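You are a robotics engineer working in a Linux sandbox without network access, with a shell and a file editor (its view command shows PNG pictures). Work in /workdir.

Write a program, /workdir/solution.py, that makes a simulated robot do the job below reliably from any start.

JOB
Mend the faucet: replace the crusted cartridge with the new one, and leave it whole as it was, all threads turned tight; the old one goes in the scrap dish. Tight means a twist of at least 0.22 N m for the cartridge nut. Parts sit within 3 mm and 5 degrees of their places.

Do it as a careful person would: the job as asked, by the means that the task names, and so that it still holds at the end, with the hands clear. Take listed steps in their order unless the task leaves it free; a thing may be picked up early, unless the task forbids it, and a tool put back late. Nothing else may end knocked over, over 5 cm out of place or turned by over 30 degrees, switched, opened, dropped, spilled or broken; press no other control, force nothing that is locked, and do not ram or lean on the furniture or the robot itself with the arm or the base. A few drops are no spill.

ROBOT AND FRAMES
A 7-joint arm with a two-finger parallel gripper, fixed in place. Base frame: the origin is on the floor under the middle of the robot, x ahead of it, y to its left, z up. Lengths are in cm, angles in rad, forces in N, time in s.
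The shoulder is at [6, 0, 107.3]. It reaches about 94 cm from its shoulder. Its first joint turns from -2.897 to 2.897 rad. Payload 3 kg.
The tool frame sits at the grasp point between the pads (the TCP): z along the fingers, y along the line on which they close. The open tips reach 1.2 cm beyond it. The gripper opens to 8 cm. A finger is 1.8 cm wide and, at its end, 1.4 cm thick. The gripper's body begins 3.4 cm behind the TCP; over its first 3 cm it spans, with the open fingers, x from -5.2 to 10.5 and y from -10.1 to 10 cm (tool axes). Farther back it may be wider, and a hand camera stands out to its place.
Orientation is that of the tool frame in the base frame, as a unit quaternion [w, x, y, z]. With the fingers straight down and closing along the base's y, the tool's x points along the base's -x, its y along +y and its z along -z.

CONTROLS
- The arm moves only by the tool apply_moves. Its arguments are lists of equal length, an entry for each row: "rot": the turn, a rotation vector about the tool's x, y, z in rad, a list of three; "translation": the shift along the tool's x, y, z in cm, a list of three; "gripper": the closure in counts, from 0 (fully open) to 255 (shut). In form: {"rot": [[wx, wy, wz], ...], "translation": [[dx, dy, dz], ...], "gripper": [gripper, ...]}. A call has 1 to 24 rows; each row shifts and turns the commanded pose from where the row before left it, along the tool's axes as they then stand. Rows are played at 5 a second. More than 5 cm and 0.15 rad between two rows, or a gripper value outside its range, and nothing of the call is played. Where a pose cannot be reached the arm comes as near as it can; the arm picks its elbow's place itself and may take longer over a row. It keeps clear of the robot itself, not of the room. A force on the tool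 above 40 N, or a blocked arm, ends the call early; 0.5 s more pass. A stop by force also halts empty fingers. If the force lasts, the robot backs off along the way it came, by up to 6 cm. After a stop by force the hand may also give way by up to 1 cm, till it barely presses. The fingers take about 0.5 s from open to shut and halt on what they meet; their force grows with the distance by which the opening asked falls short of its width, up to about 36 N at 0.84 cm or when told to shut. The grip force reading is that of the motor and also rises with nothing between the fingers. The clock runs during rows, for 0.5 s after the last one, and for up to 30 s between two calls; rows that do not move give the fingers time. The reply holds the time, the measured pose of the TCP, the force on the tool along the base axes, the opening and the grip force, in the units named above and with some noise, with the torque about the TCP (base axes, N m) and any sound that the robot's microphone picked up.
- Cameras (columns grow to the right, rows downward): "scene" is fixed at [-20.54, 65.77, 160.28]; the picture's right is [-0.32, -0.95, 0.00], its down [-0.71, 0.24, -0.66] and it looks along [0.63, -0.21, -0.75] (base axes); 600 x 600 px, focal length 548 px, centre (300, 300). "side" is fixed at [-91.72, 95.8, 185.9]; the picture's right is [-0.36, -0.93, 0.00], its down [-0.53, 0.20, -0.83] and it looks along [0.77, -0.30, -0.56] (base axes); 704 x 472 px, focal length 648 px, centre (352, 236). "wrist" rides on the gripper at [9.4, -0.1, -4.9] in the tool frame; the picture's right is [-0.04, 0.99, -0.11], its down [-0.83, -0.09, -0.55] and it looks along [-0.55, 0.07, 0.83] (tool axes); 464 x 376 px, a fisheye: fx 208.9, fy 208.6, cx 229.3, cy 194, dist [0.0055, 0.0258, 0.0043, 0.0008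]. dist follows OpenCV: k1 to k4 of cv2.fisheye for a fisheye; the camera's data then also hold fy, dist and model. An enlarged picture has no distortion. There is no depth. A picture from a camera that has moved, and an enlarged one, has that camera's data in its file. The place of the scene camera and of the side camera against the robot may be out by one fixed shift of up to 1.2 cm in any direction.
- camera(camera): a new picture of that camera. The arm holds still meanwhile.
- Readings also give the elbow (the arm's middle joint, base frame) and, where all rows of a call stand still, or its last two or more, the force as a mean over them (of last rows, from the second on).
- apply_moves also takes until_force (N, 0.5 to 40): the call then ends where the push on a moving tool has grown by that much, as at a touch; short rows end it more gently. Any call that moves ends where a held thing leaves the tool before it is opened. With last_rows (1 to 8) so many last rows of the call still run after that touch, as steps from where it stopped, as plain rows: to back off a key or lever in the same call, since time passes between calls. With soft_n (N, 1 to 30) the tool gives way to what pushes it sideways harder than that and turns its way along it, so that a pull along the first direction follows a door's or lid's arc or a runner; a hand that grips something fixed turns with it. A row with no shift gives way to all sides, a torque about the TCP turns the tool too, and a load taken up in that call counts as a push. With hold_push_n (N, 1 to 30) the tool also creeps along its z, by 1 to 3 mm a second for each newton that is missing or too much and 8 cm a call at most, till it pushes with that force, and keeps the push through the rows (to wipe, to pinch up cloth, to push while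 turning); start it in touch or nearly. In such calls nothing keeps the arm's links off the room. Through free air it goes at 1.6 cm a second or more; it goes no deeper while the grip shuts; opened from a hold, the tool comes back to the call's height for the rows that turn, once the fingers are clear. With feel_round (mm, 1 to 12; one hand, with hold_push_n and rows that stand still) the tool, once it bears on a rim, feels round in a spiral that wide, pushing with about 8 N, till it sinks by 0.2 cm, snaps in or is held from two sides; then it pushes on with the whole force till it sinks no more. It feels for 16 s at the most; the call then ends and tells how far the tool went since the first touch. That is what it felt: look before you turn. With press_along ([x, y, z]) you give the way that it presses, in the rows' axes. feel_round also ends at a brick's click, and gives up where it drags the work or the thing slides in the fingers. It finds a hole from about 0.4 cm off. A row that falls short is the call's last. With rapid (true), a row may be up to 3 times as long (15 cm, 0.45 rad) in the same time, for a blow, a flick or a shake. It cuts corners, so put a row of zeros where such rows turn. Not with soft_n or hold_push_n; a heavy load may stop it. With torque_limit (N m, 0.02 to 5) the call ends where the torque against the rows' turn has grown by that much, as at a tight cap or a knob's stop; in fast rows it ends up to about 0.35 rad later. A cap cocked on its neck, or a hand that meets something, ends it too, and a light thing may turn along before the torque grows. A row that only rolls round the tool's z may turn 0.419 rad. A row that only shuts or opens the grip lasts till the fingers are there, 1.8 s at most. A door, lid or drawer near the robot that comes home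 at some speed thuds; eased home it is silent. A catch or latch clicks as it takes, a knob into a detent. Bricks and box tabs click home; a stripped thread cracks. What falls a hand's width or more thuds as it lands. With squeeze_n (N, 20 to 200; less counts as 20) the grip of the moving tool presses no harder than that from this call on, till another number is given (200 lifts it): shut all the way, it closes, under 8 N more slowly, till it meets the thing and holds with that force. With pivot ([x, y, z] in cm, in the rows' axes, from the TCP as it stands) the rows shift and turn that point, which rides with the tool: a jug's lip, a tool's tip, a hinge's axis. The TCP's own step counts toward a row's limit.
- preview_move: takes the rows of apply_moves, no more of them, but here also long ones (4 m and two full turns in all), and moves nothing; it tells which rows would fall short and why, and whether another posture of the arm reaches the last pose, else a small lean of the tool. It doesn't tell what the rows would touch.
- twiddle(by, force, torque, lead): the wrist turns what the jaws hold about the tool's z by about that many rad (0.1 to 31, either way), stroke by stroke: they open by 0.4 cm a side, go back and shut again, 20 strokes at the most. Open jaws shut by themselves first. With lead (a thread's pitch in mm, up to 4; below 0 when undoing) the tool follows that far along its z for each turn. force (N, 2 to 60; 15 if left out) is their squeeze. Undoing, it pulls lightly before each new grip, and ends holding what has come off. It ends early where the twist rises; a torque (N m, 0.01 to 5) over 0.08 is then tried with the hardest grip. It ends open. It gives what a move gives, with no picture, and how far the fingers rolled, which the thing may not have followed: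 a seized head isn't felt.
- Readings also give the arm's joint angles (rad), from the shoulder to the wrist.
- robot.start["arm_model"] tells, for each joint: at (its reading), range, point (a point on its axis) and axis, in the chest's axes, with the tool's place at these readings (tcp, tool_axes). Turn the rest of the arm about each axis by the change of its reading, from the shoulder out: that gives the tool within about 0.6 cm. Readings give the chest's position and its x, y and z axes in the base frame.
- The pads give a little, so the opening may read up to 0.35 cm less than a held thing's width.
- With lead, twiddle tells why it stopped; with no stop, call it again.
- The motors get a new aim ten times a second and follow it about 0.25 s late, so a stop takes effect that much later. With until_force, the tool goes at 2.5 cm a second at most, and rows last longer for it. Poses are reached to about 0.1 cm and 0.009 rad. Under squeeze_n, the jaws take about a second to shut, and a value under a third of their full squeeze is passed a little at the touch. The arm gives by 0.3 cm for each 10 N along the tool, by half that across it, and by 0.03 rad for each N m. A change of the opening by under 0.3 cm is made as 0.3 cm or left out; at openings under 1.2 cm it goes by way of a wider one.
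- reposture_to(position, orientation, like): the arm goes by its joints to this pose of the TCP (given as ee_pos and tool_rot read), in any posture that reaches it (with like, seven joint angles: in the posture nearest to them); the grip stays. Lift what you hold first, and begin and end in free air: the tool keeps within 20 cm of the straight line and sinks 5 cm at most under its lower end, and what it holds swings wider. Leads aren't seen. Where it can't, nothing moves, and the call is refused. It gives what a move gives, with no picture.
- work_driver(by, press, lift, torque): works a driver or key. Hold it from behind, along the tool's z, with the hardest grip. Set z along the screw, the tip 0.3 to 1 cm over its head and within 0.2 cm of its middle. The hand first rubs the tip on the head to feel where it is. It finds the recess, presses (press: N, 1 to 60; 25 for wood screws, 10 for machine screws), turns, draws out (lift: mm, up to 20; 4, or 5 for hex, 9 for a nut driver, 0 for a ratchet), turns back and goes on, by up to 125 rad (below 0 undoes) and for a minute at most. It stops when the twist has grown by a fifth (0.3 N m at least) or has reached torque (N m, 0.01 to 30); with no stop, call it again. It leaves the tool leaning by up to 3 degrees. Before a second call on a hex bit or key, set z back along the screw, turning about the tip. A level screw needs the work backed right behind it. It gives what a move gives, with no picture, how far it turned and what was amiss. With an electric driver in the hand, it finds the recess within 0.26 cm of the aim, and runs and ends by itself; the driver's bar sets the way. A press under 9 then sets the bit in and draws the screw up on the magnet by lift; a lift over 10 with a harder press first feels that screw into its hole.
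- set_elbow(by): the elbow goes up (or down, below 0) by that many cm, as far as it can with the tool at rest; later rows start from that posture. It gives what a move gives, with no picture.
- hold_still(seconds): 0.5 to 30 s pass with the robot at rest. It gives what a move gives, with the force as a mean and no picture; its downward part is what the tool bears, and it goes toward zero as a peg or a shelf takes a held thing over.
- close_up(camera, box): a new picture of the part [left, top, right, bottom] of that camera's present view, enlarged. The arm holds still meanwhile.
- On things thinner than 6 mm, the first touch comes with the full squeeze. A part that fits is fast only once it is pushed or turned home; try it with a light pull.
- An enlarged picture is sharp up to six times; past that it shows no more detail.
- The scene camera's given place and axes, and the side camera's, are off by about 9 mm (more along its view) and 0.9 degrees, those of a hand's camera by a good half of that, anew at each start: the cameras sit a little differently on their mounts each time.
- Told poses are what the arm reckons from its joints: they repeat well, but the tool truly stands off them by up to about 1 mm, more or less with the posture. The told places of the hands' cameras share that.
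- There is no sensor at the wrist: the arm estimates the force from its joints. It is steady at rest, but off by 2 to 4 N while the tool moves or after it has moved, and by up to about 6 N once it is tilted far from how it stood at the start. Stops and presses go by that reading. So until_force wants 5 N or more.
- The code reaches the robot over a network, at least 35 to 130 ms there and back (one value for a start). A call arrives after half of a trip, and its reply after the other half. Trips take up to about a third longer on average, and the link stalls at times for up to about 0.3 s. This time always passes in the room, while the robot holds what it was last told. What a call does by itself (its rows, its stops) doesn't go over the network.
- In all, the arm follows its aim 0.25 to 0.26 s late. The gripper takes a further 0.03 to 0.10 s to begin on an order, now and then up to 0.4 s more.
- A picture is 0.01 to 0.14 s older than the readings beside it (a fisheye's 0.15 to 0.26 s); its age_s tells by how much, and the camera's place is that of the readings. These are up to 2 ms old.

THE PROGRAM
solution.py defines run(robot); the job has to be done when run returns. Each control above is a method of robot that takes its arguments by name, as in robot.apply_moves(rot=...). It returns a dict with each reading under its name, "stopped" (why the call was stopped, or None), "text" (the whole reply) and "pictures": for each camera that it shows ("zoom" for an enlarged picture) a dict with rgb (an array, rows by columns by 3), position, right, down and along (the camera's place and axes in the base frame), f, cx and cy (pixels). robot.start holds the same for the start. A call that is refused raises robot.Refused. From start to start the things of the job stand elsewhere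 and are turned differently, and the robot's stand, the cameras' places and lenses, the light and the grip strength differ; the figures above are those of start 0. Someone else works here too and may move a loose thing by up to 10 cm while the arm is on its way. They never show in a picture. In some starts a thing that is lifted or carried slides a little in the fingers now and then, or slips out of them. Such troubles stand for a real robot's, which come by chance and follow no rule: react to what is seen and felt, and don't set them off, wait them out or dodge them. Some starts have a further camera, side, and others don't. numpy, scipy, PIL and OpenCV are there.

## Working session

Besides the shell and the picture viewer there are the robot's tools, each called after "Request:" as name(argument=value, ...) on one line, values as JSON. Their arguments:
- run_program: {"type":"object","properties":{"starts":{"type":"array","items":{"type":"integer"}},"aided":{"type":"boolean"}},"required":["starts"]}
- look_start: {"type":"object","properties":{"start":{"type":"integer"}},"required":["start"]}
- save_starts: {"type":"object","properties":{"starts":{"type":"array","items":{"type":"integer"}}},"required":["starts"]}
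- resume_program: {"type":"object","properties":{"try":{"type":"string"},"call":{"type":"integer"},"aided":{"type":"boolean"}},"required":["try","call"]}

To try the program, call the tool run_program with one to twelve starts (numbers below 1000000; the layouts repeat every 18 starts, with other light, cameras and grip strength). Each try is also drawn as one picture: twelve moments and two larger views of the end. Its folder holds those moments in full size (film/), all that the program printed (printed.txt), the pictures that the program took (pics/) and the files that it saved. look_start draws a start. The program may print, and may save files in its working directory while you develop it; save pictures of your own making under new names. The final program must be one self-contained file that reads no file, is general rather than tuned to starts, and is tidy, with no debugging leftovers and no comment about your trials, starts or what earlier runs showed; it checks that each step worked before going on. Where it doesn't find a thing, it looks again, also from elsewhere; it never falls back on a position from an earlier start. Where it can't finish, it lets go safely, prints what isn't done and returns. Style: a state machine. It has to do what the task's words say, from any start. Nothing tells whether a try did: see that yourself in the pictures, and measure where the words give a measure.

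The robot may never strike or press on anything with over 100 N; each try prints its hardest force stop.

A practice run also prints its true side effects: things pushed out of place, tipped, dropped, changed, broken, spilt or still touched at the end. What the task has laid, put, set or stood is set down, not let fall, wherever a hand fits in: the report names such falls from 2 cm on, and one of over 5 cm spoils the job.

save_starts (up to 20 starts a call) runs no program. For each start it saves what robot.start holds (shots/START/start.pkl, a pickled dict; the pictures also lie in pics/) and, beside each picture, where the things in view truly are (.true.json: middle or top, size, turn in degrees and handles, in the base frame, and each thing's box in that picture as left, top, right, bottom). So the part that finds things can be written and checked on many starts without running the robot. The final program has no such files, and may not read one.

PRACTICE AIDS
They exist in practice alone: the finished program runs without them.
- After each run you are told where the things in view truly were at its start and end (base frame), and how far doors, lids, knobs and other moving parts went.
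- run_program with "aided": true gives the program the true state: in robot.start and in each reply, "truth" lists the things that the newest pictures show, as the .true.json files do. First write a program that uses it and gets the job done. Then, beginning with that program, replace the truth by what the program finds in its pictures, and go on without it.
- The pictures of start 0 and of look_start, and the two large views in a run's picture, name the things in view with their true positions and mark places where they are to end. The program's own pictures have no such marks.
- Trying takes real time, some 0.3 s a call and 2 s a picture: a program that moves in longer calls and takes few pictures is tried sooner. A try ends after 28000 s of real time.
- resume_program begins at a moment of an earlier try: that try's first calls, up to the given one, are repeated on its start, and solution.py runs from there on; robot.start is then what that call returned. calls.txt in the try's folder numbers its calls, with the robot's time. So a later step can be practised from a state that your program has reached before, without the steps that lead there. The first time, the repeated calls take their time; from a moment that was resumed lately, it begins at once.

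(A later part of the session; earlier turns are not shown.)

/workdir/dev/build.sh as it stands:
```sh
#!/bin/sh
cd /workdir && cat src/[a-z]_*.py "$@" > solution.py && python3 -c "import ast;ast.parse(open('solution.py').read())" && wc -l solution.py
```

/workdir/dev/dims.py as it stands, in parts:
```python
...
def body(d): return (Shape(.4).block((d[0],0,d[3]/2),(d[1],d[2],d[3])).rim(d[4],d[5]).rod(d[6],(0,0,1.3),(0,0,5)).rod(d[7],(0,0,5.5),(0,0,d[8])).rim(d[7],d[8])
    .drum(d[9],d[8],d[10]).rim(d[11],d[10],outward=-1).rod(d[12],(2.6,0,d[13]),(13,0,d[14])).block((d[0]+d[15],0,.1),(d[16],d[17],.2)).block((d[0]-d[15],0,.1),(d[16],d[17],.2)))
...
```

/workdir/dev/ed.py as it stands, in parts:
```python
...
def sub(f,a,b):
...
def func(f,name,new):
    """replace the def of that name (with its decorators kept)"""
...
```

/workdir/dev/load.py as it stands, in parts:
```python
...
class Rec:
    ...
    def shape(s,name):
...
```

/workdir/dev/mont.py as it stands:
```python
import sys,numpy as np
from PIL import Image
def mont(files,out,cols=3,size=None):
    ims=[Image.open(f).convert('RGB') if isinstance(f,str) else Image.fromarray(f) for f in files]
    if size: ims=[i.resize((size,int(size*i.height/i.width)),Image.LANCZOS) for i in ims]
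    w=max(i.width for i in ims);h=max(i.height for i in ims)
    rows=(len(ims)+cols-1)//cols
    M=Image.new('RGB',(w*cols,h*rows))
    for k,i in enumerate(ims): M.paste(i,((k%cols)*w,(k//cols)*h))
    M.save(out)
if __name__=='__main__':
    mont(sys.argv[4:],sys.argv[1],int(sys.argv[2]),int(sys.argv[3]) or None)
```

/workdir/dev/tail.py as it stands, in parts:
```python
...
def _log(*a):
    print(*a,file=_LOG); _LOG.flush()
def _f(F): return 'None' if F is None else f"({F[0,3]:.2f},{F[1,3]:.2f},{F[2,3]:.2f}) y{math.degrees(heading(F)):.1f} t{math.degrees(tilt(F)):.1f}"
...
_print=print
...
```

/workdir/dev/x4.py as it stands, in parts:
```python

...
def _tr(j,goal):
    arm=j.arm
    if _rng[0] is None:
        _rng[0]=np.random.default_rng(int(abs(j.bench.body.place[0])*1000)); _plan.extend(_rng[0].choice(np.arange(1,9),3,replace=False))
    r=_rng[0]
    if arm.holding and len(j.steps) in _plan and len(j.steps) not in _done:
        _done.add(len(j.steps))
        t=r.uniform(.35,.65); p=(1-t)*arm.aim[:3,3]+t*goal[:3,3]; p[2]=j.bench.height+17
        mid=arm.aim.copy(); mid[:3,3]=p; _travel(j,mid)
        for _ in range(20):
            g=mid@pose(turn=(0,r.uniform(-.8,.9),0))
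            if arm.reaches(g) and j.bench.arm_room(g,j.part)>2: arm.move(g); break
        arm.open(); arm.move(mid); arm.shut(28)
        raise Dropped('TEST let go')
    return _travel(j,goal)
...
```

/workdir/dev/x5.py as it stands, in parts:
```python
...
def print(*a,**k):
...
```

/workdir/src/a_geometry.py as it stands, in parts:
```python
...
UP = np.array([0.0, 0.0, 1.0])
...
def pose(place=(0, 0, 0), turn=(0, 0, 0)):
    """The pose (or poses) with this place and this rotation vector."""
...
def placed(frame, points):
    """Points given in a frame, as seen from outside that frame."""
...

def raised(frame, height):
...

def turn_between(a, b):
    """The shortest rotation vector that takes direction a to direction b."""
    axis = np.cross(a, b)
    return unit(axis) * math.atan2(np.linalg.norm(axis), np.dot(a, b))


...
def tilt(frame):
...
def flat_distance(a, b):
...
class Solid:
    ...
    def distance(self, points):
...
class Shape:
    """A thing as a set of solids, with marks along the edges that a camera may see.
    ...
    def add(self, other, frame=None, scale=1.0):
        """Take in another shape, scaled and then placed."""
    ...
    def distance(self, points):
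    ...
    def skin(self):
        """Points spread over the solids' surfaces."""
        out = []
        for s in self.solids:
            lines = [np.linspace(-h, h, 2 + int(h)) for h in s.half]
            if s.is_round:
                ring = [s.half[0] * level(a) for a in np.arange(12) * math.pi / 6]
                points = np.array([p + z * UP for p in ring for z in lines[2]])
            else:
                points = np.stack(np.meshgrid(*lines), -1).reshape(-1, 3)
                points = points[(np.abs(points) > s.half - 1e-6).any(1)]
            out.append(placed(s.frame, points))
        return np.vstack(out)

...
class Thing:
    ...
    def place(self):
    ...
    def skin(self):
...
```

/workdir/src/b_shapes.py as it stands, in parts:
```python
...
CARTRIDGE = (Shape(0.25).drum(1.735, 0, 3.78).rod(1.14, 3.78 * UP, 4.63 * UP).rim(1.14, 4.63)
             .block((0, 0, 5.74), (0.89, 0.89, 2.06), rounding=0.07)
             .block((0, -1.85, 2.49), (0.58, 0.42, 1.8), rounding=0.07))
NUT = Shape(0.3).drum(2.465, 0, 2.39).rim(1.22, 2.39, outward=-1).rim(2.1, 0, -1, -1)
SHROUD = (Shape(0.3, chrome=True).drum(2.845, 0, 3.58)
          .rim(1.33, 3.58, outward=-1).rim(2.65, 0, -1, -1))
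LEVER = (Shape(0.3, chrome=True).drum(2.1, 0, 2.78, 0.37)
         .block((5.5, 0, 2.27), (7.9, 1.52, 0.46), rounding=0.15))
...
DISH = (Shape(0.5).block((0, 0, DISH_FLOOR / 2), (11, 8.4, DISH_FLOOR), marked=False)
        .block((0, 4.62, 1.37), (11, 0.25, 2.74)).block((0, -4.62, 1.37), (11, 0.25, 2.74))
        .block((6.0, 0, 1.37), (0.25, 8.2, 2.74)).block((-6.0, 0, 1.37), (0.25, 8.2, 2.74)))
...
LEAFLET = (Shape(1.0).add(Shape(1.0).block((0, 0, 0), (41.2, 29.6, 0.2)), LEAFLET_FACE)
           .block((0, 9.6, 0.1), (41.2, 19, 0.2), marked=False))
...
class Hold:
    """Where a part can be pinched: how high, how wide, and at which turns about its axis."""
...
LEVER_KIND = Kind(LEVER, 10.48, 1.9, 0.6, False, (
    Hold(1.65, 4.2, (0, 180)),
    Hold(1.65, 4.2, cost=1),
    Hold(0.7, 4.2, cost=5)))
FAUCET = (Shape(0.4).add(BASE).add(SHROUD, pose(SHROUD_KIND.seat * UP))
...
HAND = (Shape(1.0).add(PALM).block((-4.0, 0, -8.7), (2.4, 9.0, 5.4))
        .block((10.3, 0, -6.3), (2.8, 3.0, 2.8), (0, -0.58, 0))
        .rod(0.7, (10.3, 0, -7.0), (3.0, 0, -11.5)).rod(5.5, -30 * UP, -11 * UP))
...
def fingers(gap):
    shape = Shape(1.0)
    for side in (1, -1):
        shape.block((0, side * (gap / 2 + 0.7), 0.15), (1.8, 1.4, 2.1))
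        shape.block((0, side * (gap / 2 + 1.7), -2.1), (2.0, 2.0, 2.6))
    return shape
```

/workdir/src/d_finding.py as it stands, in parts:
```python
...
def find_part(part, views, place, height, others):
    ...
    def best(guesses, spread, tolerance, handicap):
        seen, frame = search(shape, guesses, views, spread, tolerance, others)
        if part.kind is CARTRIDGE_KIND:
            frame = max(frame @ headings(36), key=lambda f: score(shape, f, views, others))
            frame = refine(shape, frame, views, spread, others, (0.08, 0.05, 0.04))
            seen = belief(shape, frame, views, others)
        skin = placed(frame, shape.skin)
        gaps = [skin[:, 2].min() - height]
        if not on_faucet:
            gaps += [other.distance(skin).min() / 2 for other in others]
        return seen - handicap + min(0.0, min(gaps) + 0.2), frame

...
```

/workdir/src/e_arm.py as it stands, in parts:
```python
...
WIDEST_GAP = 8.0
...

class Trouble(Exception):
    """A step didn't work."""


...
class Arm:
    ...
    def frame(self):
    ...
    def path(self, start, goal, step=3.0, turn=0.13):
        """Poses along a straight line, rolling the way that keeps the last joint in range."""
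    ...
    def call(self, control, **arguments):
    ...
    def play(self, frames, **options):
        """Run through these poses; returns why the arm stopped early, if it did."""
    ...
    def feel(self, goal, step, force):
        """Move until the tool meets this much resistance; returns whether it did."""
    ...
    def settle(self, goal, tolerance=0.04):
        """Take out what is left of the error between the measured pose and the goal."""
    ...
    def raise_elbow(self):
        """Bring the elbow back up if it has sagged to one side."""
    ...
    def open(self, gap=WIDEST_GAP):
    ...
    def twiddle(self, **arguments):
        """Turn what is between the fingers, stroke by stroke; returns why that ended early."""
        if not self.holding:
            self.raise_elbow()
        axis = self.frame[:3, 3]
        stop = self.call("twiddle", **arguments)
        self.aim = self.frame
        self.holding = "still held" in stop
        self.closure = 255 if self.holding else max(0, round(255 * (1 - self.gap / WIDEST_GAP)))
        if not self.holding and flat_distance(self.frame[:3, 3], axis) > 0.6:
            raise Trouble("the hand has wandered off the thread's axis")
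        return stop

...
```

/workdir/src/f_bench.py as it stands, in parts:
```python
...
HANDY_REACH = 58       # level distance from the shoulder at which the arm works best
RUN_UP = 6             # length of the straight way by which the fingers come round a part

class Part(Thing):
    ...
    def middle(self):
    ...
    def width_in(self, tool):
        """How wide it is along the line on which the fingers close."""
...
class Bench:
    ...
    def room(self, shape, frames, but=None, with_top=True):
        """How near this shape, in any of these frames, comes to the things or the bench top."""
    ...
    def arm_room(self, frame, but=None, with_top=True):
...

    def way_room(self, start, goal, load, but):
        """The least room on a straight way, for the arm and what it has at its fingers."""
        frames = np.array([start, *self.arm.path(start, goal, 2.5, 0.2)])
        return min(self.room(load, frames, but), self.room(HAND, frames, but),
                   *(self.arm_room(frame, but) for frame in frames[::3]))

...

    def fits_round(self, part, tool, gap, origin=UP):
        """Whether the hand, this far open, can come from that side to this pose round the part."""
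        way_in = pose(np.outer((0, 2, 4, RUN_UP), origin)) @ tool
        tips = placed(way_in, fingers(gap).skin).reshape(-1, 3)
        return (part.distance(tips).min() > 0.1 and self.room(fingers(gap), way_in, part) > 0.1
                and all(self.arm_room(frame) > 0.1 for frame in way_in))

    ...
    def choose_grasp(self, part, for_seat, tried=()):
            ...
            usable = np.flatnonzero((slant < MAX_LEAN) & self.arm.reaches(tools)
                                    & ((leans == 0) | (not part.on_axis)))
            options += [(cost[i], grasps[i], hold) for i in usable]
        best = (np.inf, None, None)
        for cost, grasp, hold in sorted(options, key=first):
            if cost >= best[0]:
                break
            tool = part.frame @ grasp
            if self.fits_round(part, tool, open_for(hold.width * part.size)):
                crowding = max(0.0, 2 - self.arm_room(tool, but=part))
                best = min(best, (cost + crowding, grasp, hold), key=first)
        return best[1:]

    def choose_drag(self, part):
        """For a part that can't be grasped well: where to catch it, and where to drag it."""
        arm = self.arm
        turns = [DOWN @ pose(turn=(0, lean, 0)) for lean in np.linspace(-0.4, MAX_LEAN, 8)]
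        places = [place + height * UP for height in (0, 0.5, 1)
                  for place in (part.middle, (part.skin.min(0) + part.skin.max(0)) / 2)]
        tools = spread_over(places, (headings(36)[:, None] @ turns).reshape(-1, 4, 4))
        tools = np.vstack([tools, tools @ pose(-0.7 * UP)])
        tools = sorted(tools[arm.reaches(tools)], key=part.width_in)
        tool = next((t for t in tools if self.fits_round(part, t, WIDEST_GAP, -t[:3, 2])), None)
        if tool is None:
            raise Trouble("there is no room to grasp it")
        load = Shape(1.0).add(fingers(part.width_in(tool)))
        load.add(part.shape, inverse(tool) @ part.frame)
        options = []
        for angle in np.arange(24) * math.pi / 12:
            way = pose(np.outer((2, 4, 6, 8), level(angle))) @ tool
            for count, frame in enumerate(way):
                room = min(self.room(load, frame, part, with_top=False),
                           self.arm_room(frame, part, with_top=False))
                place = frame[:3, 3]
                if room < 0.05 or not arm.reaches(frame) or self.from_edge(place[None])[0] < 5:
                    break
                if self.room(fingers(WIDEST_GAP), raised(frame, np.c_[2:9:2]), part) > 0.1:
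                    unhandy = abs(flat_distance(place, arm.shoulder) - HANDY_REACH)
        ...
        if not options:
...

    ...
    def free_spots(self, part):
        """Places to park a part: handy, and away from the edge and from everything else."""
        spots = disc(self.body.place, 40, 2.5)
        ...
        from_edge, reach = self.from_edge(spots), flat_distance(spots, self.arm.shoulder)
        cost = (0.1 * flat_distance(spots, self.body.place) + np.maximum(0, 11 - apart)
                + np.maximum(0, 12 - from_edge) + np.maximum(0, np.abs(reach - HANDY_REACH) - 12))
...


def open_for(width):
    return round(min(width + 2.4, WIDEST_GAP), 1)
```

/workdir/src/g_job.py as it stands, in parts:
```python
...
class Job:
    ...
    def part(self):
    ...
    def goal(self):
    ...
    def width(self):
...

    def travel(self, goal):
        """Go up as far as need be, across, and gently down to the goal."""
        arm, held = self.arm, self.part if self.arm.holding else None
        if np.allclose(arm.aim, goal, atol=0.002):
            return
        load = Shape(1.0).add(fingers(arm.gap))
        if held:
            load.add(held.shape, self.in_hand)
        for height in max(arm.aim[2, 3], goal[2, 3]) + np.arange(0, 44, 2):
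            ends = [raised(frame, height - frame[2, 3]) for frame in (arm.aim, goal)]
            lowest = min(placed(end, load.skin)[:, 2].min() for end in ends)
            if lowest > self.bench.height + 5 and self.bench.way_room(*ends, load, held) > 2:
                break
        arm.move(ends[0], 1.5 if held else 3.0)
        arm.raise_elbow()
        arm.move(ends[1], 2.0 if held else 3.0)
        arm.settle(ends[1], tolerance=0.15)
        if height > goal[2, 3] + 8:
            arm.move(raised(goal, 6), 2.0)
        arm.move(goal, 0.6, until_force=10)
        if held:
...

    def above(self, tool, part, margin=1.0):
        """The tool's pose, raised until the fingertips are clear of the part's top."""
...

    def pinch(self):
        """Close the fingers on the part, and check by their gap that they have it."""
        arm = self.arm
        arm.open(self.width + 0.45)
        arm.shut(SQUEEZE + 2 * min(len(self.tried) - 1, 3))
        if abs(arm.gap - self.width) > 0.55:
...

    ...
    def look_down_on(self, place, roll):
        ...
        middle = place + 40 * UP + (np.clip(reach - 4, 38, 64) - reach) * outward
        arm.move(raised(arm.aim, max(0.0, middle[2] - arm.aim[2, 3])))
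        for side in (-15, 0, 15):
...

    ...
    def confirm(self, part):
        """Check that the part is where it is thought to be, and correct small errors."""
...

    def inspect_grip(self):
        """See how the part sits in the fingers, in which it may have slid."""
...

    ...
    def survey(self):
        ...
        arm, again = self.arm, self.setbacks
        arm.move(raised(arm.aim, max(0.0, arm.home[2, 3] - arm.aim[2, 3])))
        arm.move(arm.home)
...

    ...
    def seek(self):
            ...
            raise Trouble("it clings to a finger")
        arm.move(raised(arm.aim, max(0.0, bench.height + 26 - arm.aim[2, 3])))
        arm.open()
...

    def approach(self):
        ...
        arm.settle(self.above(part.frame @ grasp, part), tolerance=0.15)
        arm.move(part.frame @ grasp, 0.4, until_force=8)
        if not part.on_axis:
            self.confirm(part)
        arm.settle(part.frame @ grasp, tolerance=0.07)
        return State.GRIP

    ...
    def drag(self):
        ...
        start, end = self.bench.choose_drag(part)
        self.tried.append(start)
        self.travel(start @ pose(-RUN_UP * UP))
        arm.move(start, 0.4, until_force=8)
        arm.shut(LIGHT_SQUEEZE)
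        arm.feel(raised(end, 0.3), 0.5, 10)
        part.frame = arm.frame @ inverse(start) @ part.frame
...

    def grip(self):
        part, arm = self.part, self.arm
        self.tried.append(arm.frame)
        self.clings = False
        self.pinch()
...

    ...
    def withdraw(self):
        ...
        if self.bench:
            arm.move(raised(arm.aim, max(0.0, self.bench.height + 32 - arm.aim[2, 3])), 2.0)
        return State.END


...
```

```bash
cd /workdir && awk '/TEST/{n++} n==3' runs/048_start130/log.txt | grep "^[A-Z]\|!!" | grep -v "^GRIP\|^APPROACH\|^MAKE" | head -34 | cut -c1-125; grep -A2 MEASURED runs/048_start130/log.txt | cut -c1-130;  awk '/^SEEK n=258/{f=1} /^VERIFY n=317/{f=0} f' runs/048_start126/log.txt | grep "b=0.[6-9]" | cut -c1-100
```

```text
  !! Dropped('TEST let go')
SEEK n=483 shroud (35.33,44.65,87.11) y-50.0 t0.3 TRUE (45.70,45.70,73.3) y-167.0 t180
VERIFY n=514 shroud (45.70,45.71,76.74) y3.0 t179.6 TRUE (45.70,45.70,73.3) y-167.0 t180
LIFT n=524 shroud (45.70,45.67,76.74) y3.0 t179.6 TRUE (45.80,45.70,73.3) y-167.0 t180
PARK n=527 shroud (45.75,45.67,78.71) y3.0 t179.6 TRUE (45.80,45.70,75.3) y-167.0 t180
RELEASE n=536 shroud (6.60,67.48,76.48) y104.7 t98.6 TRUE (8.30,67.50,72.6) y-62.0 t98
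SEEK n=540 shroud (5.78,67.44,76.48) y104.7 t98.6 TRUE (7.80,67.40,72.7) y-90.0 t90
VERIFY n=569 shroud (6.14,67.43,76.05) y90.2 t89.6 TRUE (7.80,67.40,72.7) y-90.0 t90
LIFT n=580 shroud (6.09,67.42,76.05) y90.2 t89.6 TRUE (7.80,67.40,72.7) y-90.0 t90
PARK n=583 shroud (6.19,67.43,76.83) y90.2 t89.6 TRUE (7.90,67.40,73.5) y-90.0 t90
  !! Trouble('something lies where it was to stand')
LIFT n=588 shroud (3.62,69.32,82.63) y-153.2 t28.9 TRUE (4.80,66.60,73.3) y-48.0 t0
  !! Dropped('it slipped out of the fingers')
SEEK n=589 shroud (3.64,69.35,82.77) y-153.2 t28.9 TRUE (4.80,66.60,73.3) y-48.0 t0
VERIFY n=618 shroud (4.75,66.58,73.36) y-4.8 t0.2 TRUE (4.80,66.60,73.3) y-48.0 t0
LIFT n=628 shroud (4.76,66.56,73.36) y-4.8 t0.2 TRUE (4.80,66.60,73.3) y-48.0 t0
INSERT n=629 shroud (4.76,66.56,73.36) y-4.8 t0.2 TRUE (4.80,66.60,75.2) y-48.0 t0
  !! Dropped('it slipped out of the fingers')
SEEK n=632 shroud (5.05,66.20,87.99) y-5.4 t0.1 TRUE (-9.60,74.10,73.3) y-156.0 t179
VERIFY n=662 shroud (-9.62,74.06,76.74) y-5.5 t179.8 TRUE (-9.60,74.10,73.3) y-156.0 t179
LIFT n=671 shroud (-9.61,74.04,76.74) y-5.5 t179.8 TRUE (-9.60,74.00,73.3) y-156.0 t180
PARK n=674 shroud (-9.57,74.03,78.68) y-5.5 t178.7 TRUE (-9.60,74.00,75.3) y-156.0 t180
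  !! Dropped('it slipped out of the fingers')
SEEK n=676 shroud (8.29,61.46,91.43) y5.0 t142.6 TRUE (9.50,83.90,72.2) y1.0 t91
VERIFY n=725 shroud (9.43,90.56,76.77) y-3.7 t179.6 TRUE (9.50,83.90,72.2) y1.0 t91
DRAG n=725 shroud (9.43,90.56,76.77) y-3.7 t179.6 TRUE (9.50,83.90,72.2) y1.0 t91
  !! Trouble('there is no room to grasp it')
SEEK n=725 shroud (9.43,90.56,76.77) y-3.7 t179.6 TRUE (9.50,83.90,72.2) y1.0 t91
VERIFY n=754 shroud (9.43,90.59,76.75) y-6.2 t179.6 TRUE (9.50,83.90,72.2) y1.0 t91
DRAG n=754 shroud (9.43,90.59,76.75) y-6.2 t179.6 TRUE (9.50,83.90,72.2) y1.0 t91
  !! Trouble('there is no room to grasp it')
SEEK n=754 shroud (9.43,90.59,76.75) y-6.2 t179.6 TRUE (9.50,83.90,72.2) y1.0 t91
VERIFY n=781 shroud (9.42,90.56,76.78) y-0.0 t179.4 TRUE (9.50,83.90,72.2) y1.0 t91
DRAG n=781 shroud (9.42,90.56,76.78) y-0.0 t179.4 TRUE (9.50,83.90,72.2) y1.0 t91
  MEASURED (20.77,52.54,73.28) y-35.2 t0.0 size 0.952 lever 11.04 [-0.03 -0.01 -0.22] TRUE (20.80,52.50,79.6) y-36.0 t0 [33.2, 29.
  leaflet (41.16,63.52,73.28) y-20.1 t0.0 TRUE (41.50,63.30,73.3) y-19.0 t0 
  dish (33.22,29.73,73.28) y133.2 t0.0 new (9.67,64.24,73.28) y0.0 t0.0 TRUE (9.50,64.80,73.3) y90.0 t0
    search<best pic56 b=0.61 (5.91,70.13,73.86) y2.5 t0.5 n=113 1.7s TRUE (58.60,92.10,-0.2) y52.0 t
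    search<best pic56 b=0.78 (6.03,70.30,73.78) y-151.1 t7.7 n=15000 2.8s TRUE (58.60,92.10,-0.2) y5
```

```bash
cd /workdir && cat > /tmp/e.py <<'EOF'
exec(open('/workdir/dev/ed.py').read())
sub('a','np.linspace(-h, h, 2 + int(h))','np.linspace(-h, h, 2 + int(h / self.spacing))')
sub('b','''    shape = Shape(1.0)
    for side in (1, -1):''','''    shape = Shape(0.6)
    for side in (1, -1):''')
sub('b','''    Hold(1.65, 4.2, (0, 180)),
    Hold(1.65, 4.2, cost=1),
    Hold(0.7, 4.2, cost=5)))''','''    Hold(2.2, 4.2, (0, 180)),
    Hold(2.2, 4.2, cost=1),
    Hold(0.85, 4.2, cost=3)))''')
func('e','open','''    def open(self, gap=WIDEST_GAP, gently=False):
        """Set the fingers' gap; gently, they neither fling a part nor let it tumble."""
        self.holding = False
        gap = min(gap, WIDEST_GAP)
        self.closure, change = closure_for(gap), abs(gap - self.gap)
        if change > 0.3:
            gaps = np.linspace(self.gap, gap, 1 + int(gently * change / 0.35))[1:]
            closures = [closure_for(g) for g in gaps] or [self.closure] * 2
            still = [[0, 0, 0]] * len(closures)
            if self.call("apply_moves", translation=still, rot=still, gripper=closures):
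                self.aim = self.frame
''')
sub('e','''255 if self.holding else max(0, round(255 * (1 - self.gap / WIDEST_GAP)))''','''255 if self.holding else closure_for(self.gap)''')
sub('e','''class Trouble(Exception):''','''def closure_for(gap):
    return max(0, round(255 * (1 - gap / WIDEST_GAP)))


def gap_for(width):
    """The gap with which the fingers go round something of this width."""
    return round(min(width + 2.4, WIDEST_GAP), 1)


class Trouble(Exception):''')
sub('f','''def open_for(width):
    return round(min(width + 2.4, WIDEST_GAP), 1)


''','')
import re
for n in ('f_bench','g_job'):
    p=f'/workdir/src/{n}.py'; s=open(p).read().replace('open_for(','gap_for('); open(p,'w').write(s)
func('f','way_room','''    def clear_level(self, frame, floor, load, but):
        """The least height, from floor up, at which the tool has room in this place."""
        floor = max(floor, frame[2, 3] - placed(frame, load.skin)[:, 2].min()
                    + self.height + CARRY_HEIGHT)
        for height in floor + np.arange(0, 44, 2):
            tool = at_height(frame, height)
            if min(self.room(load, tool, but), self.arm_room(tool, but)) > 2:
                break
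        return height

    def route(self, start, goal, load, held):
        """The way from over one pose to over another. A part is carried no higher than need be."""
        ends = start[2, 3], goal[2, 3]
        frames = [start, *self.arm.path(start, at_height(goal, ends[0]), 2.0 if held else 3.0)]
        floor = self.height if held else max(ends)
        needed = np.array([self.clear_level(frame, floor, load, held) for frame in frames])
        needed[[0, -1]] = np.maximum(needed[[0, -1]], ends)
        rows = np.arange(len(frames))
        heights = (needed - 1.5 * np.maximum(np.abs(rows - rows[:, None]) - 1, 0)).max(1)
        return [at_height(frame, height) for frame, height in zip(frames, heights)]
''')
sub('a','''def turn_between(a, b):''','''def at_height(frame, height):
    return raised(frame, height - frame[2, 3])


def turn_between(a, b):''')
sub('f','''RUN_UP = 6 ''','''CARRY_HEIGHT = 7       # over the bench, which clears any loose thing
RUN_UP = 6 ''')
func('f','fits_round','''    def fits_round(self, tool, gap, side=UP):
        """Whether the hand, this far open, can come from that side to this pose round a part."""
        way_in = pose(np.outer(np.linspace(0, RUN_UP, 4), side)) @ tool
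        return (self.room(fingers(gap), way_in) > 0.1
                and all(self.arm_room(frame) > 0.1 for frame in way_in))
''')
sub('f','self.fits_round(part, tool, gap_for','self.fits_round(tool, gap_for')
sub('f','self.fits_round(part, t, WIDEST_GAP','self.fits_round(t, WIDEST_GAP')
sub('f','cost = (0.1 * flat_distance(spots, self.body.place) +','cost = (0.15 * flat_distance(spots, part.middle) +')
sub('f','"""Places to park a part: handy, and away from the edge and from everything else."""','"""Places to park a part: near, handy, and away from the edge and from everything else."""')
func('g','travel','''    def travel(self, goal):
        """Go up as far as need be, across, and gently down to the goal."""
        arm, held = self.arm, self.part if self.arm.holding else None
        if np.allclose(arm.aim, goal, atol=0.002):
            return
        load = Shape(1.0).add(fingers(arm.gap))
        if held:
            load.add(held.shape, self.in_hand)
        way = self.bench.route(arm.aim, goal, load, held)
        arm.move(way[0], 1.5 if held else 3.0)
        arm.raise_elbow()
        arm.follow(way[1:])
        arm.settle(way[-1], tolerance=0.15)
        if way[-1][2, 3] > goal[2, 3] + 8:
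            arm.move(raised(goal, 6), 2.0)
        arm.move(goal, 0.6, until_force=10)
        if held:
            held.frame = arm.frame @ self.in_hand
''')
func('e','move','''    def follow(self, frames, **options):
        """Move through what should be free air."""
        if self.play(frames, **options):
            raise Trouble("the arm met something on its way")

    def move(self, goal, step=3.0, **options):
        if not np.allclose(self.aim, goal, atol=0.002):
            self.follow(self.path(self.aim, goal, step), **options)

    def rise_to(self, height):
        self.move(at_height(self.aim, max(height, self.aim[2, 3])))
''')
sub('g','arm.move(raised(arm.aim, max(0.0, middle[2] - arm.aim[2, 3])))','arm.rise_to(middle[2])')
sub('g','arm.move(raised(arm.aim, max(0.0, arm.home[2, 3] - arm.aim[2, 3])))','arm.rise_to(arm.home[2, 3])')
sub('g','arm.move(raised(arm.aim, max(0.0, bench.height + 26 - arm.aim[2, 3])))','arm.rise_to(bench.height + 26)')
sub('g','arm.move(raised(arm.aim, max(0.0, self.bench.height + 32 - arm.aim[2, 3])), 2.0)','arm.rise_to(self.bench.height + 28)')
sub('g','''        arm.open(self.width + 0.45)
''','''        arm.open(self.width + 0.45, gently=True)
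''')
sub('g','''    def pinch(self):
''','''    def reach_round(self, tool):
        """Bring the open fingers to this pose; returns whether they touch something there."""
        self.tried.append(tool)
        touches = self.arm.feel(tool, 0.4, 8)
        if touches and np.linalg.norm((self.arm.frame - tool)[:3, 3]) > 0.5:
            raise Trouble("the fingers met something on their way round it")
        return touches

    def pinch(self):
''')
sub('g','''        arm.move(part.frame @ grasp, 0.4, until_force=8)
        if not part.on_axis:
            self.confirm(part)
        arm.settle(part.frame @ grasp, tolerance=0.07)
''','''        touches = self.reach_round(part.frame @ grasp)
        if not part.on_axis:
            self.confirm(part)
        if not touches:
            arm.settle(part.frame @ grasp, tolerance=0.07)
''')
sub('g','''        self.tried.append(start)
''','')
sub('g','''        arm.move(start, 0.4, until_force=8)
''','''        self.reach_round(start)
        arm.open(part.width_in(start) + 0.45, gently=True)
''')
sub('g','arm.feel(raised(end, 0.3), 0.5, 10)','arm.feel(raised(end, 0.1), 0.5, 10)')
sub('g','''            arm.open(gap_for(arm.gap))
''','''            arm.open(gap_for(arm.gap), gently=True)
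''')
sub('g','''        arm.open(gap_for(self.width))
        arm.move(self.above(arm.aim, part, margin=2.5), 1.0)
        arm.open()
''','''        arm.open(gap_for(self.width), gently=True)
        arm.move(self.above(arm.aim, part, margin=2.5), 1.0)
        arm.open(gently=True)
''')
sub('d','''        skin = placed(frame, shape.skin)
        gaps = [skin[:, 2].min() - height]
        if not on_faucet:
            gaps += [other.distance(skin).min() / 2 for other in others]
''','''        points = placed(frame, np.vstack([shape.skin, part.centre]))
        gaps = [points[:, 2].min() - height]
        if not on_faucet:
            gaps += [other.distance(points).min() / 2 for other in others]
''')
EOF
python3 /tmp/e.py; sed -i 's/def step_dummy//' dev/t9.py; time (OMP_NUM_THREADS=1 timeout 550 python3 dev/t9.py 0 25 > /tmp/o0 2>&1 &  OMP_NUM_THREADS=1 timeout 550 python3 dev/t9.py 1 25 > /tmp/o1 2>&1; wait); cat /tmp/o0 /tmp/o1 | sed 's/np.float64//g'; python3 - <<'EOF'
exec(open('/workdir/dev/load.py').read())
for n in 'BODY LEVER SHROUD NUT CARTRIDGE DISH LEAFLET HAND'.split(): print(n,len(eval(n).skin),end='; ')
print(len(fingers(8.0).skin))
EOF
```

```text
044_start116 new cartridge face 3 rel [11.9 -0.9] reach 73 {'faucet body': (1.6)} there is no room to move it 0
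044_start116 shroud face 2 rel [10.6  1.7] reach 73 {'faucet body': (0.3)} there is no room to move it 1
Counter({'ok': 125, 'ok after detour': 23, 'there is no room to move it': 2})
044_start113 new cartridge face 1 rel [11.9 -0.2] reach 67 {'faucet body': (1.6)} there is no room to grasp it 0
044_start113 lever face 3 rel [9.8 8.1] reach 74 {'faucet body': (2.8), 'scrap dish': (3.8), 'leaflet': (1.7)} loop 7
044_start115 new cartridge face 0 rel [-49.3   0.8] reach 92 {} there is no room to grasp it 0
044_start119 new cartridge face 1 rel [-29.8  14.4] reach 93 {} there is no room to grasp it 0
044_start121 shroud face 2 rel [13.9  0.5] reach 57 {'faucet body': (0.8), 'scrap dish': (3.5)} there is no room to grasp it 0
Counter({'ok': 106, 'ok after detour': 14, 'there is no room to grasp it': 4, 'loop': 1})
BODY 1032; LEVER 192; SHROUD 84; NUT 60; CARTRIDGE 224; DISH 628; LEAFLET 1188; HAND 598; 120
real	3m42.368s
user	7m13.864s
sys	0m0.208s
```

```bash
cd /workdir && python3 - <<'EOF'
exec(open('/workdir/dev/ed.py').read())
sub('g','''        self.tried.append(arm.frame)
''','')
EOF
sed -i 's/p\[2\]=j.bench.height+17/p[2]=j.bench.height+12/; s/mid\[:3,3\]=p; _travel(j,mid)/mid[:3,3]=p; mid=at_height(mid,j.bench.clear_level(mid,p[2],Shape(1.).add(j.part.shape,j.in_hand),j.part)); _travel(j,mid)/' dev/x4.py; cat >> dev/x4.py <<'EOF'
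def print(*a,**k):
    s=str(a[0])
    if s.startswith('calls') or 'mended' in s: _print(*a,**k)
EOF
dev/build.sh dev/tail.py dev/x4.py
```

```text
1944 solution.py
```

Request:
run_program(starts=[126,128,129,130,131,132,133,136,137,138], aided=true)

```text
start 126: the program ran to its end; ended at 905 s after 461 calls; force stops 1, the hardest at 55 N; side effects: none; picture: runs/051_start126/film.png
truly, at the start (base frame, cm): new cartridge middle [33.4, 69.1, 77.1], turned -175.0 degrees; faucet shroud middle [36.0, 55.2, 81.9], turned -43.0 degrees; faucet lever middle [38.6, 52.8, 85.2], turned -43.0 degrees; faucet scrap top [41.8, 30.5, 74.2], turned -30.0 degrees
truly, at the end (base frame, cm): new cartridge middle [35.9, 55.1, 82.4], turned -44.0 degrees; faucet shroud middle [36.0, 55.2, 81.9], turned -42.0 degrees; faucet lever middle [38.6, 52.8, 85.1], turned -42.0 degrees; crusted cartridge middle [41.9, 30.5, 77.5], turned -10.0 degrees; faucet scrap top [41.8, 30.5, 74.2], turned -30.0 degrees; leaflet middle [43.9, 81.0, 87.2], turned -47.0 degrees; scrap dish middle [41.8, 30.5, 75.2], turned -30.0 degrees
The faucet is mended.
calls 461 pics 73 real 650

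start 128: the program ran to its end; ended at 863 s after 429 calls; force stops 0; side effects: none; picture: runs/051_start128/film.png
truly, at the start (base frame, cm): new cartridge middle [17.5, 71.1, 77.7], turned 33.0 degrees; faucet shroud middle [48.3, 56.5, 82.5], turned -47.0 degrees; faucet lever middle [50.7, 53.9, 85.7], turned -47.0 degrees; faucet scrap top [71.0, 30.5, 74.8], turned -8.0 degrees
truly, at the end (base frame, cm): new cartridge middle [48.2, 56.4, 83.0], turned -46.0 degrees; faucet shroud middle [48.3, 56.5, 82.5], turned 38.0 degrees; faucet lever middle [50.8, 53.9, 85.7], turned -46.0 degrees; crusted cartridge middle [71.2, 30.7, 78.0], turned -10.0 degrees; faucet scrap top [71.0, 30.5, 74.8], turned -8.0 degrees; leaflet middle [59.5, 74.2, 86.7], turned -55.0 degrees; scrap dish middle [71.0, 30.5, 75.8], turned -8.0 degrees
The faucet is mended.
calls 429 pics 73 real 605

start 129: the program ran to its end; ended at 608 s after 390 calls; force stops 0; side effects: faucet shroud on the floor; picture: runs/051_start129/film.png
truly, at the start (base frame, cm): new cartridge middle [18.2, 78.4, 77.6], turned -160.0 degrees; faucet shroud middle [30.4, 71.5, 82.4], turned -41.0 degrees; faucet lever middle [33.0, 69.2, 85.6], turned -41.0 degrees; faucet scrap top [46.6, 47.6, 74.8], turned -25.0 degrees; scrap dish middle [46.6, 47.6, 75.8], turned -25.0 degrees
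truly, at the end (base frame, cm): new cartridge middle [18.2, 78.4, 77.6], turned -160.0 degrees; cartridge nut middle [30.4, 71.5, 82.4], turned -41.0 degrees; faucet shroud middle [32.6, 4.1, 2.2], turned -157.0 degrees; faucet lever middle [36.5, 55.0, 75.7], turned 74.0 degrees; crusted cartridge middle [30.3, 71.4, 82.9], turned -41.0 degrees; faucet scrap top [46.6, 47.6, 74.8], turned -25.0 degrees; scrap dish middle [46.6, 47.6, 75.8], turned -25.0 degrees
calls 390 pics 82 real 454

start 130: the program ran to its end; ended at 1445 s after 762 calls; force stops 0; side effects: none; picture: runs/051_start130/film.png
truly, at the start (base frame, cm): new cartridge middle [9.5, 64.8, 76.5], turned 90.0 degrees; faucet shroud middle [20.8, 52.5, 81.3], turned -36.0 degrees; faucet lever middle [23.6, 50.5, 84.5], turned -36.0 degrees; faucet scrap top [33.2, 29.5, 73.7], turned -47.0 degrees; scrap dish middle [33.2, 29.5, 74.7], turned -47.0 degrees; leaflet middle [41.5, 63.3, 86.6], turned -19.0 degrees
truly, at the end (base frame, cm): new cartridge middle [20.7, 52.4, 81.8], turned -33.0 degrees; faucet shroud middle [20.8, 52.5, 81.3], turned -32.0 degrees; faucet lever middle [23.6, 50.5, 84.5], turned -36.0 degrees; crusted cartridge middle [33.2, 29.8, 76.9], turned 9.0 degrees; faucet scrap top [33.2, 29.5, 73.7], turned -47.0 degrees; leaflet middle [41.5, 63.3, 86.6], turned -19.0 degrees; scrap dish middle [33.2, 29.5, 74.7], turned -47.0 degrees
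The faucet is mended.
calls 762 pics 136 real 1018

start 131: the program ran to its end; ended at 1930 s after 926 calls; force stops 1, the hardest at 40 N; side effects: faucet worn was dropped, not set down; picture: runs/051_start131/film.png
truly, at the start (base frame, cm): new cartridge middle [14.8, 79.1, 77.9], turned -84.0 degrees; faucet shroud middle [37.1, 64.0, 82.8], turned -51.0 degrees; faucet lever middle [39.4, 61.2, 86.1], turned -51.0 degrees; faucet scrap top [50.2, 39.8, 74.9], turned 0.0 degrees
truly, at the end (base frame, cm): new cartridge middle [14.8, 79.1, 77.9], turned -84.0 degrees; cartridge nut middle [49.6, 26.5, 75.7], turned -137.0 degrees; faucet shroud middle [35.0, 49.4, 76.3], turned -11.0 degrees; faucet lever middle [21.4, 63.3, 75.9], turned -60.0 degrees; crusted cartridge middle [45.8, 47.2, 76.2], turned 32.0 degrees; faucet scrap top [56.5, 23.2, 74.9], turned 80.0 degrees; leaflet middle [61.6, 67.5, 88.6], turned -44.0 degrees
calls 926 pics 180 real 1371

start 132: the program ran to its end; ended at 691 s after 345 calls; force stops 0; side effects: faucet nut on the floor; picture: runs/051_start132/film.png
truly, at the start (base frame, cm): new cartridge middle [14.6, 71.7, 77.5], turned 7.0 degrees; faucet shroud middle [26.6, 61.0, 82.4], turned -37.0 degrees; faucet lever middle [29.4, 58.8, 85.7], turned -37.0 degrees; faucet scrap top [39.8, 35.2, 74.6], turned -49.0 degrees
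truly, at the end (base frame, cm): new cartridge middle [14.6, 71.7, 77.5], turned 7.0 degrees; cartridge nut middle [21.6, 43.7, 1.4], turned -46.0 degrees; faucet shroud middle [43.4, 55.6, 76.0], turned -63.0 degrees; faucet lever middle [4.5, 66.2, 75.6], turned -40.0 degrees; crusted cartridge middle [26.5, 60.9, 82.9], turned -37.0 degrees; faucet scrap top [39.8, 35.2, 74.6], turned -49.0 degrees; scrap dish middle [39.8, 35.2, 75.7], turned -49.0 degrees; leaflet middle [41.5, 77.3, 87.3], turned -39.0 degrees
calls 345 pics 66 real 511

start 133: the program ran to its end; ended at 2293 s after 1330 calls; force stops 0; side effects: none; picture: runs/051_start133/film.png
truly, at the start (base frame, cm): new cartridge middle [10.5, 51.1, 76.6], turned 115.0 degrees; faucet shroud middle [26.0, 54.0, 81.4], turned -49.0 degrees; faucet lever middle [28.3, 51.4, 84.6], turned -49.0 degrees; faucet scrap top [45.2, 33.5, 73.8], turned -93.0 degrees
truly, at the end (base frame, cm): new cartridge middle [25.9, 53.9, 81.9], turned -49.0 degrees; faucet shroud middle [26.0, 54.0, 81.4], turned -101.0 degrees; faucet lever middle [28.3, 51.4, 84.6], turned -49.0 degrees; crusted cartridge middle [45.2, 33.4, 77.0], turned -10.0 degrees; faucet scrap top [45.2, 33.5, 73.8], turned -93.0 degrees; leaflet middle [38.1, 76.4, 86.4], turned -55.0 degrees; scrap dish middle [45.2, 33.5, 74.9], turned -93.0 degrees
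The faucet is mended.
calls 1330 pics 258 real 1467

start 136: the program ran to its end; ended at 767 s after 417 calls; force stops 0; side effects: none; picture: runs/051_start136/film.png
truly, at the start (base frame, cm): new cartridge middle [34.4, 43.1, 76.3], turned -30.0 degrees; faucet shroud middle [38.5, 50.8, 81.0], turned -49.0 degrees; faucet lever middle [40.7, 48.2, 84.2], turned -49.0 degrees; faucet scrap top [55.0, 17.7, 73.5], turned -30.0 degrees; scrap dish middle [55.0, 17.7, 74.6], turned -30.0 degrees
truly, at the end (base frame, cm): new cartridge middle [34.6, 42.9, 76.3], turned -31.0 degrees; cartridge nut middle [41.0, 30.9, 74.2], turned 74.0 degrees; faucet shroud middle [58.5, 45.9, 74.8], turned -40.0 degrees; faucet lever middle [29.4, 69.2, 74.4], turned 73.0 degrees; crusted cartridge middle [55.9, 19.2, 76.7], turned 149.0 degrees; faucet scrap top [55.0, 17.7, 73.5], turned -30.0 degrees
calls 417 pics 78 real 593

start 137: the program ran to its end; ended at 562 s after 353 calls; force stops 0; side effects: none; picture: runs/051_start137/film.png
truly, at the start (base frame, cm): new cartridge middle [44.5, 75.4, 78.0], turned 2.0 degrees; faucet shroud middle [61.6, 36.8, 82.7], turned -76.0 degrees; faucet lever middle [62.4, 33.4, 85.9], turned -76.0 degrees; faucet scrap top [57.8, 6.1, 75.3], turned -57.0 degrees; scrap dish middle [57.8, 6.1, 76.4], turned -57.0 degrees
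truly, at the end (base frame, cm): new cartridge middle [44.5, 75.4, 78.0], turned 2.0 degrees; faucet shroud middle [61.6, 36.8, 82.7], turned -76.0 degrees; faucet lever middle [40.7, 66.0, 76.2], turned 20.0 degrees; crusted cartridge middle [61.4, 36.7, 83.2], turned -76.0 degrees; faucet scrap top [57.8, 6.1, 75.3], turned -57.0 degrees
calls 353 pics 71 real 386

start 138: the program ran to its end; ended at 1156 s after 620 calls; force stops 0; side effects: faucet shroud on the floor; picture: runs/051_start138/film.png
truly, at the start (base frame, cm): new cartridge middle [9.1, 58.3, 78.1], turned 6.0 degrees; faucet shroud middle [34.1, 54.3, 82.9], turned -45.0 degrees; faucet lever middle [36.6, 51.8, 86.2], turned -45.0 degrees; faucet scrap top [57.3, 32.4, 75.2], turned -59.0 degrees; scrap dish middle [57.3, 32.4, 76.3], turned -59.0 degrees
truly, at the end (base frame, cm): new cartridge middle [34.0, 54.2, 83.4], turned -42.0 degrees; cartridge nut middle [34.1, 54.3, 83.0], turned -168.0 degrees; faucet shroud middle [53.5, 8.0, 2.6], turned 158.0 degrees; faucet lever middle [17.7, 74.3, 76.2], turned 0.0 degrees; faucet scrap top [57.3, 32.4, 75.2], turned -59.0 degrees
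calls 620 pics 116 real 784
```

```bash
cd /workdir && cat > dev/w.sh <<'EOF'
#!/bin/sh
# w.sh RUN NLINES : troubles with the following SEEK/VERIFY lines
awk '/^[A-Z_]+ n=/{st=$1" "$2} /!!/{s=$0; sub(/ *!! [A-Za-z]*/,"",s); print "!",st,substr(s,1,48); w=1} w&&/^(VERIFY|GIVE_UP)/{print; w=0}' /workdir/runs/$1/log.txt | sed 's/cartridge/c/g; s/TRUE/T/' | uniq | sed -n "${3:-1},$2p" | cut -c1-110
EOF
chmod +x dev/w.sh; for s in 129 131 132 133 136 137 138; do echo "== $s"; dev/w.sh 051_start$s 10; done; grep -h "passed its limit" runs/051*/log.txt | cut -c1-140
```

```text
== 129
== 131
== 132
== 133
== 136
== 137
== 138
```

```bash
cd /workdir && ls -la runs/051_start129/; wc runs/051_start129/log.txt; head -5 runs/051_start129/calls.txt
```

```text
total 7780
drwxr-xr-x   4 agent agent    4096 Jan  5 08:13 .
drwxr-xr-x 158 agent agent    4096 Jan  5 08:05 ..
-rw-r--r--   1 agent agent    8791 Jan  1  1970 calls.txt
drwxr-xr-x   2 agent agent    4096 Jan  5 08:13 film
-rw-r--r--   1 agent agent 1170186 Jan  1  1970 film.png
-rw-r--r--   1 agent agent       0 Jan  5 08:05 log.txt
drwxr-xr-x   2 agent agent    4096 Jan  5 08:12 pics
-rw-r--r--   1 agent agent      27 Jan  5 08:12 printed.txt
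-rw-r--r--   1 agent agent 6668904 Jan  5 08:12 rec.pkl
-rw-r--r--   1 agent agent   89755 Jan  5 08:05 solution.py
0 0 0 runs/051_start129/log.txt
1 0.1 s camera
2 2.0 s apply_moves
3 4.2 s apply_moves
4 5.2 s hold_still
5 5.3 s camera
```

```bash
cd /workdir && sed -i 's/^    print(\*a,file=_LOG); _LOG.flush()/    _LOG.write(" ".join(map(str,a))+"\\n"); _LOG.flush()/' dev/tail.py && cat > dev/r.py <<'EOF'
exec(open('/workdir/dev/load.py').read())
r=Rec(sys.argv[1]); out=[]; best=None
def _f(F): return f"({F[0,3]:.1f},{F[1,3]:.1f},{F[2,3]:.1f}) t{math.degrees(tilt(F)):.0f}"
def line(i,f):
    t=r.R[f[3][-1]][3]; t=[v for k,v in t.items() if f[2] and f[2] in k and 'centre' in v]
    return f"{i} {f[1][:7]} {f[2].replace('cartridge','c')} b={f[4][0]:.2f} {_f(f[4][1])} T {t[0]['centre'] if t else ''} t{t[0]['tilt'] if t else ''}"
for i,f in enumerate(r.fits):
    if best and (f[1]!='best' or f[3]!=best[1][3]): out.append(line(*best)); best=None
    if f[1]=='best':
        if best is None or f[4][0]>best[1][4][0]: best=(i,f)
    elif f[2] and not (f[1]=='inspect_grip' and r.fits[i-1][1]!='inspect_grip'): out.append(line(i,f))
if best: out.append(line(*best))
print('\n'.join(out[int(sys.argv[2]):int(sys.argv[3]) or None]))
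EOF
for s in 129 132 136 137 138; do echo == $s; python3 dev/r.py 051_start$s -17 -3; done
```

```text
== 129
81 inspect shroud b=0.70 (44.3,35.6,87.8) t85 T [45.4, 36.6, 87.6] t94
82 inspect shroud b=0.76 (44.0,35.3,89.3) t94 T [45.3, 36.5, 89.2] t94
83 inspect shroud b=0.70 (44.2,35.6,89.4) t85 T [45.3, 36.5, 89.2] t94
84 inspect shroud b=0.79 (44.0,35.3,90.9) t94 T [45.3, 36.5, 90.8] t94
85 inspect shroud b=0.71 (44.3,35.6,90.9) t85 T [45.3, 36.5, 90.8] t94
86 inspect shroud b=0.69 (43.9,35.3,92.4) t94 T [45.3, 36.5, 92.4] t94
87 inspect shroud b=0.70 (44.2,35.6,92.5) t85 T [45.3, 36.5, 92.4] t94
88 inspect shroud b=0.67 (44.0,35.3,94.1) t94 T [45.3, 36.5, 94.0] t94
89 inspect shroud b=0.68 (44.3,35.5,94.2) t85 T [45.3, 36.5, 94.0] t94
90 inspect shroud b=0.74 (43.9,35.3,95.7) t94 T [45.3, 36.5, 95.6] t94
91 inspect shroud b=0.68 (44.2,35.5,95.7) t85 T [45.3, 36.5, 95.6] t94
92 inspect shroud b=0.73 (43.9,35.3,97.3) t94 T [45.3, 36.5, 97.2] t94
93 inspect shroud b=0.69 (44.2,35.6,97.4) t85 T [45.3, 36.5, 97.2] t94
94 inspect shroud b=0.68 (43.9,35.3,98.9) t94 T [45.3, 36.5, 98.8] t94
== 132
17 confirm shroud b=0.90 (26.6,61.0,80.6) t0 T [26.6, 61.0, 82.4] t0
19 inspect shroud b=0.91 (26.5,61.0,87.2) t0 T [26.6, 61.0, 88.9] t0
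20 best shroud b=0.92 (43.4,55.6,74.3) t0 T [43.4, 55.6, 76.0] t0
23 confirm c nut b=0.94 (26.6,61.0,81.3) t0 T [26.6, 61.0, 82.4] t0
25 inspect c nut b=0.95 (26.6,61.1,87.1) t0 T [26.6, 61.1, 88.2] t0
26 best c nut b=0.21 (2.6,68.4,74.3) t0 T [21.6, 43.7, 1.4] t180
35 best c nut b=0.32 (36.6,41.6,76.4) t71 T [21.6, 43.7, 1.4] t180
39 best c nut b=0.30 (31.4,59.0,77.4) t71 T [21.6, 43.7, 1.4] t180
42 best c nut b=0.41 (26.9,60.9,79.6) t10 T [21.6, 43.7, 1.4] t180
48 best c nut b=0.35 (24.0,56.5,75.5) t60 T [21.6, 43.7, 1.4] t180
53 best c nut b=0.33 (30.7,58.9,77.7) t81 T [21.6, 43.7, 1.4] t180
54 best c nut b=0.43 (26.0,61.0,74.1) t0 T [21.6, 43.7, 1.4] t180
63 best c nut b=0.31 (26.8,62.1,79.6) t162 T [21.6, 43.7, 1.4] t180
67 best c nut b=0.44 (33.1,60.3,77.0) t95 T [21.6, 43.7, 1.4] t180
== 136
37 inspect crusted c b=0.68 (38.5,50.8,81.9) t1 T [38.3, 50.7, 85.0] t0
39 best crusted c b=0.80 (46.8,30.1,74.7) t89 T [49.2, 32.2, 74.9] t90
44 confirm crusted c b=0.85 (46.8,30.0,74.7) t90 T [49.2, 32.2, 74.9] t90
45 confirm crusted c b=0.79 (46.8,30.0,74.7) t90 T [49.2, 32.2, 74.9] t90
47 inspect crusted c b=0.82 (46.8,30.0,77.0) t90 T [49.2, 32.1, 77.2] t90
48 find_di crusted c b=0.67 (54.8,17.7,73.1) t0 T [54.9, 17.5, 83.0] t29
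49 confirm crusted c b=0.14 (56.4,19.3,74.3) t29 T [55.9, 19.2, 76.7] t0
50 on_a_fi crusted c b=0.19 (53.6,19.5,86.8) t30 T [55.9, 19.2, 76.7] t0
56 best crusted c b=0.18 (-3.0,95.1,74.5) t29 T [55.9, 19.2, 76.7] t0
62 best crusted c b=0.10 (-6.7,85.6,76.9) t62 T [55.9, 19.2, 76.7] t0
65 best crusted c b=0.46 (38.8,50.6,81.1) t168 T [55.9, 19.2, 76.7] t0
66 best crusted c b=0.79 (34.8,43.0,73.1) t0 T [55.9, 19.2, 76.7] t0
76 best crusted c b=0.75 (38.6,50.6,80.6) t172 T [55.9, 19.2, 76.7] t0
82 best crusted c b=0.76 (38.5,51.0,80.7) t175 T [55.9, 19.2, 76.7] t0
== 137
44 confirm lever b=0.80 (44.3,61.5,76.7) t90 T [47.3, 63.6, 76.3] t90
45 confirm lever b=0.79 (44.3,61.6,76.7) t90 T [47.3, 63.6, 76.3] t90
47 inspect lever b=0.75 (44.4,61.6,78.7) t90 T [47.4, 63.7, 78.3] t90
48 confirm lever b=0.30 (41.9,61.6,76.2) t48 T [44.9, 63.6, 76.3] t90
49 on_a_fi lever b=0.31 (43.5,61.1,87.5) t52 T [44.9, 63.6, 76.3] t90
54 best lever b=0.68 (41.8,61.4,76.7) t90 T [44.9, 63.6, 76.3] t90
56 confirm lever b=0.80 (41.9,61.5,76.7) t90 T [44.9, 63.6, 76.3] t90
57 confirm lever b=0.73 (41.9,61.5,76.7) t90 T [44.9, 63.6, 76.3] t90
59 inspect lever b=0.77 (41.9,61.5,78.7) t90 T [44.9, 63.5, 78.3] t90
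60 confirm lever b=0.47 (40.8,60.4,76.2) t48 T [43.7, 66.8, 76.2] t180
61 on_a_fi lever b=0.31 (43.5,60.9,87.2) t48 T [43.7, 66.8, 76.2] t180
64 best lever b=0.83 (40.3,66.6,77.4) t180 T [43.7, 66.8, 76.2] t180
66 confirm lever b=0.89 (40.3,66.6,77.4) t180 T [43.7, 66.8, 76.2] t180
67 confirm lever b=0.89 (40.3,66.6,77.4) t180 T [43.7, 66.8, 76.2] t180
== 138
75 confirm c nut b=0.00 (19.2,49.4,74.8) t0 T [23.7, 42.3, 76.0] t0
76 best c nut b=0.90 (23.7,42.4,74.8) t0 T [23.7, 42.3, 76.0] t0
79 confirm c nut b=0.96 (23.7,42.3,74.8) t0 T [23.7, 42.3, 76.0] t0
80 confirm c nut b=0.93 (23.7,42.3,74.8) t0 T [23.7, 42.3, 76.0] t0
82 inspect c nut b=0.88 (34.3,54.2,87.8) t0 T [34.2, 54.2, 89.0] t0
83 confirm c nut b=0.93 (34.1,54.3,81.8) t0 T [34.1, 54.3, 83.0] t0
84 check_s shroud b=0.87 (34.1,54.3,80.2) t0 T [38.6, 34.3, 76.6] t0
85 confirm shroud b=0.92 (38.7,34.3,74.8) t0 T [38.6, 34.3, 76.6] t0
86 confirm shroud b=0.88 (38.7,34.3,74.8) t0 T [38.6, 34.3, 76.6] t0
91 best shroud b=0.59 (30.3,85.2,74.4) t39 T [53.5, 8.0, 2.6] t180
95 best shroud b=0.40 (59.7,37.0,77.3) t88 T [53.5, 8.0, 2.6] t180
98 best shroud b=0.37 (34.2,54.4,80.3) t8 T [53.5, 8.0, 2.6] t180
104 best shroud b=0.34 (33.8,49.4,78.1) t114 T [53.5, 8.0, 2.6] t180
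109 best shroud b=0.35 (35.9,53.9,79.9) t134 T [53.5, 8.0, 2.6] t180
```

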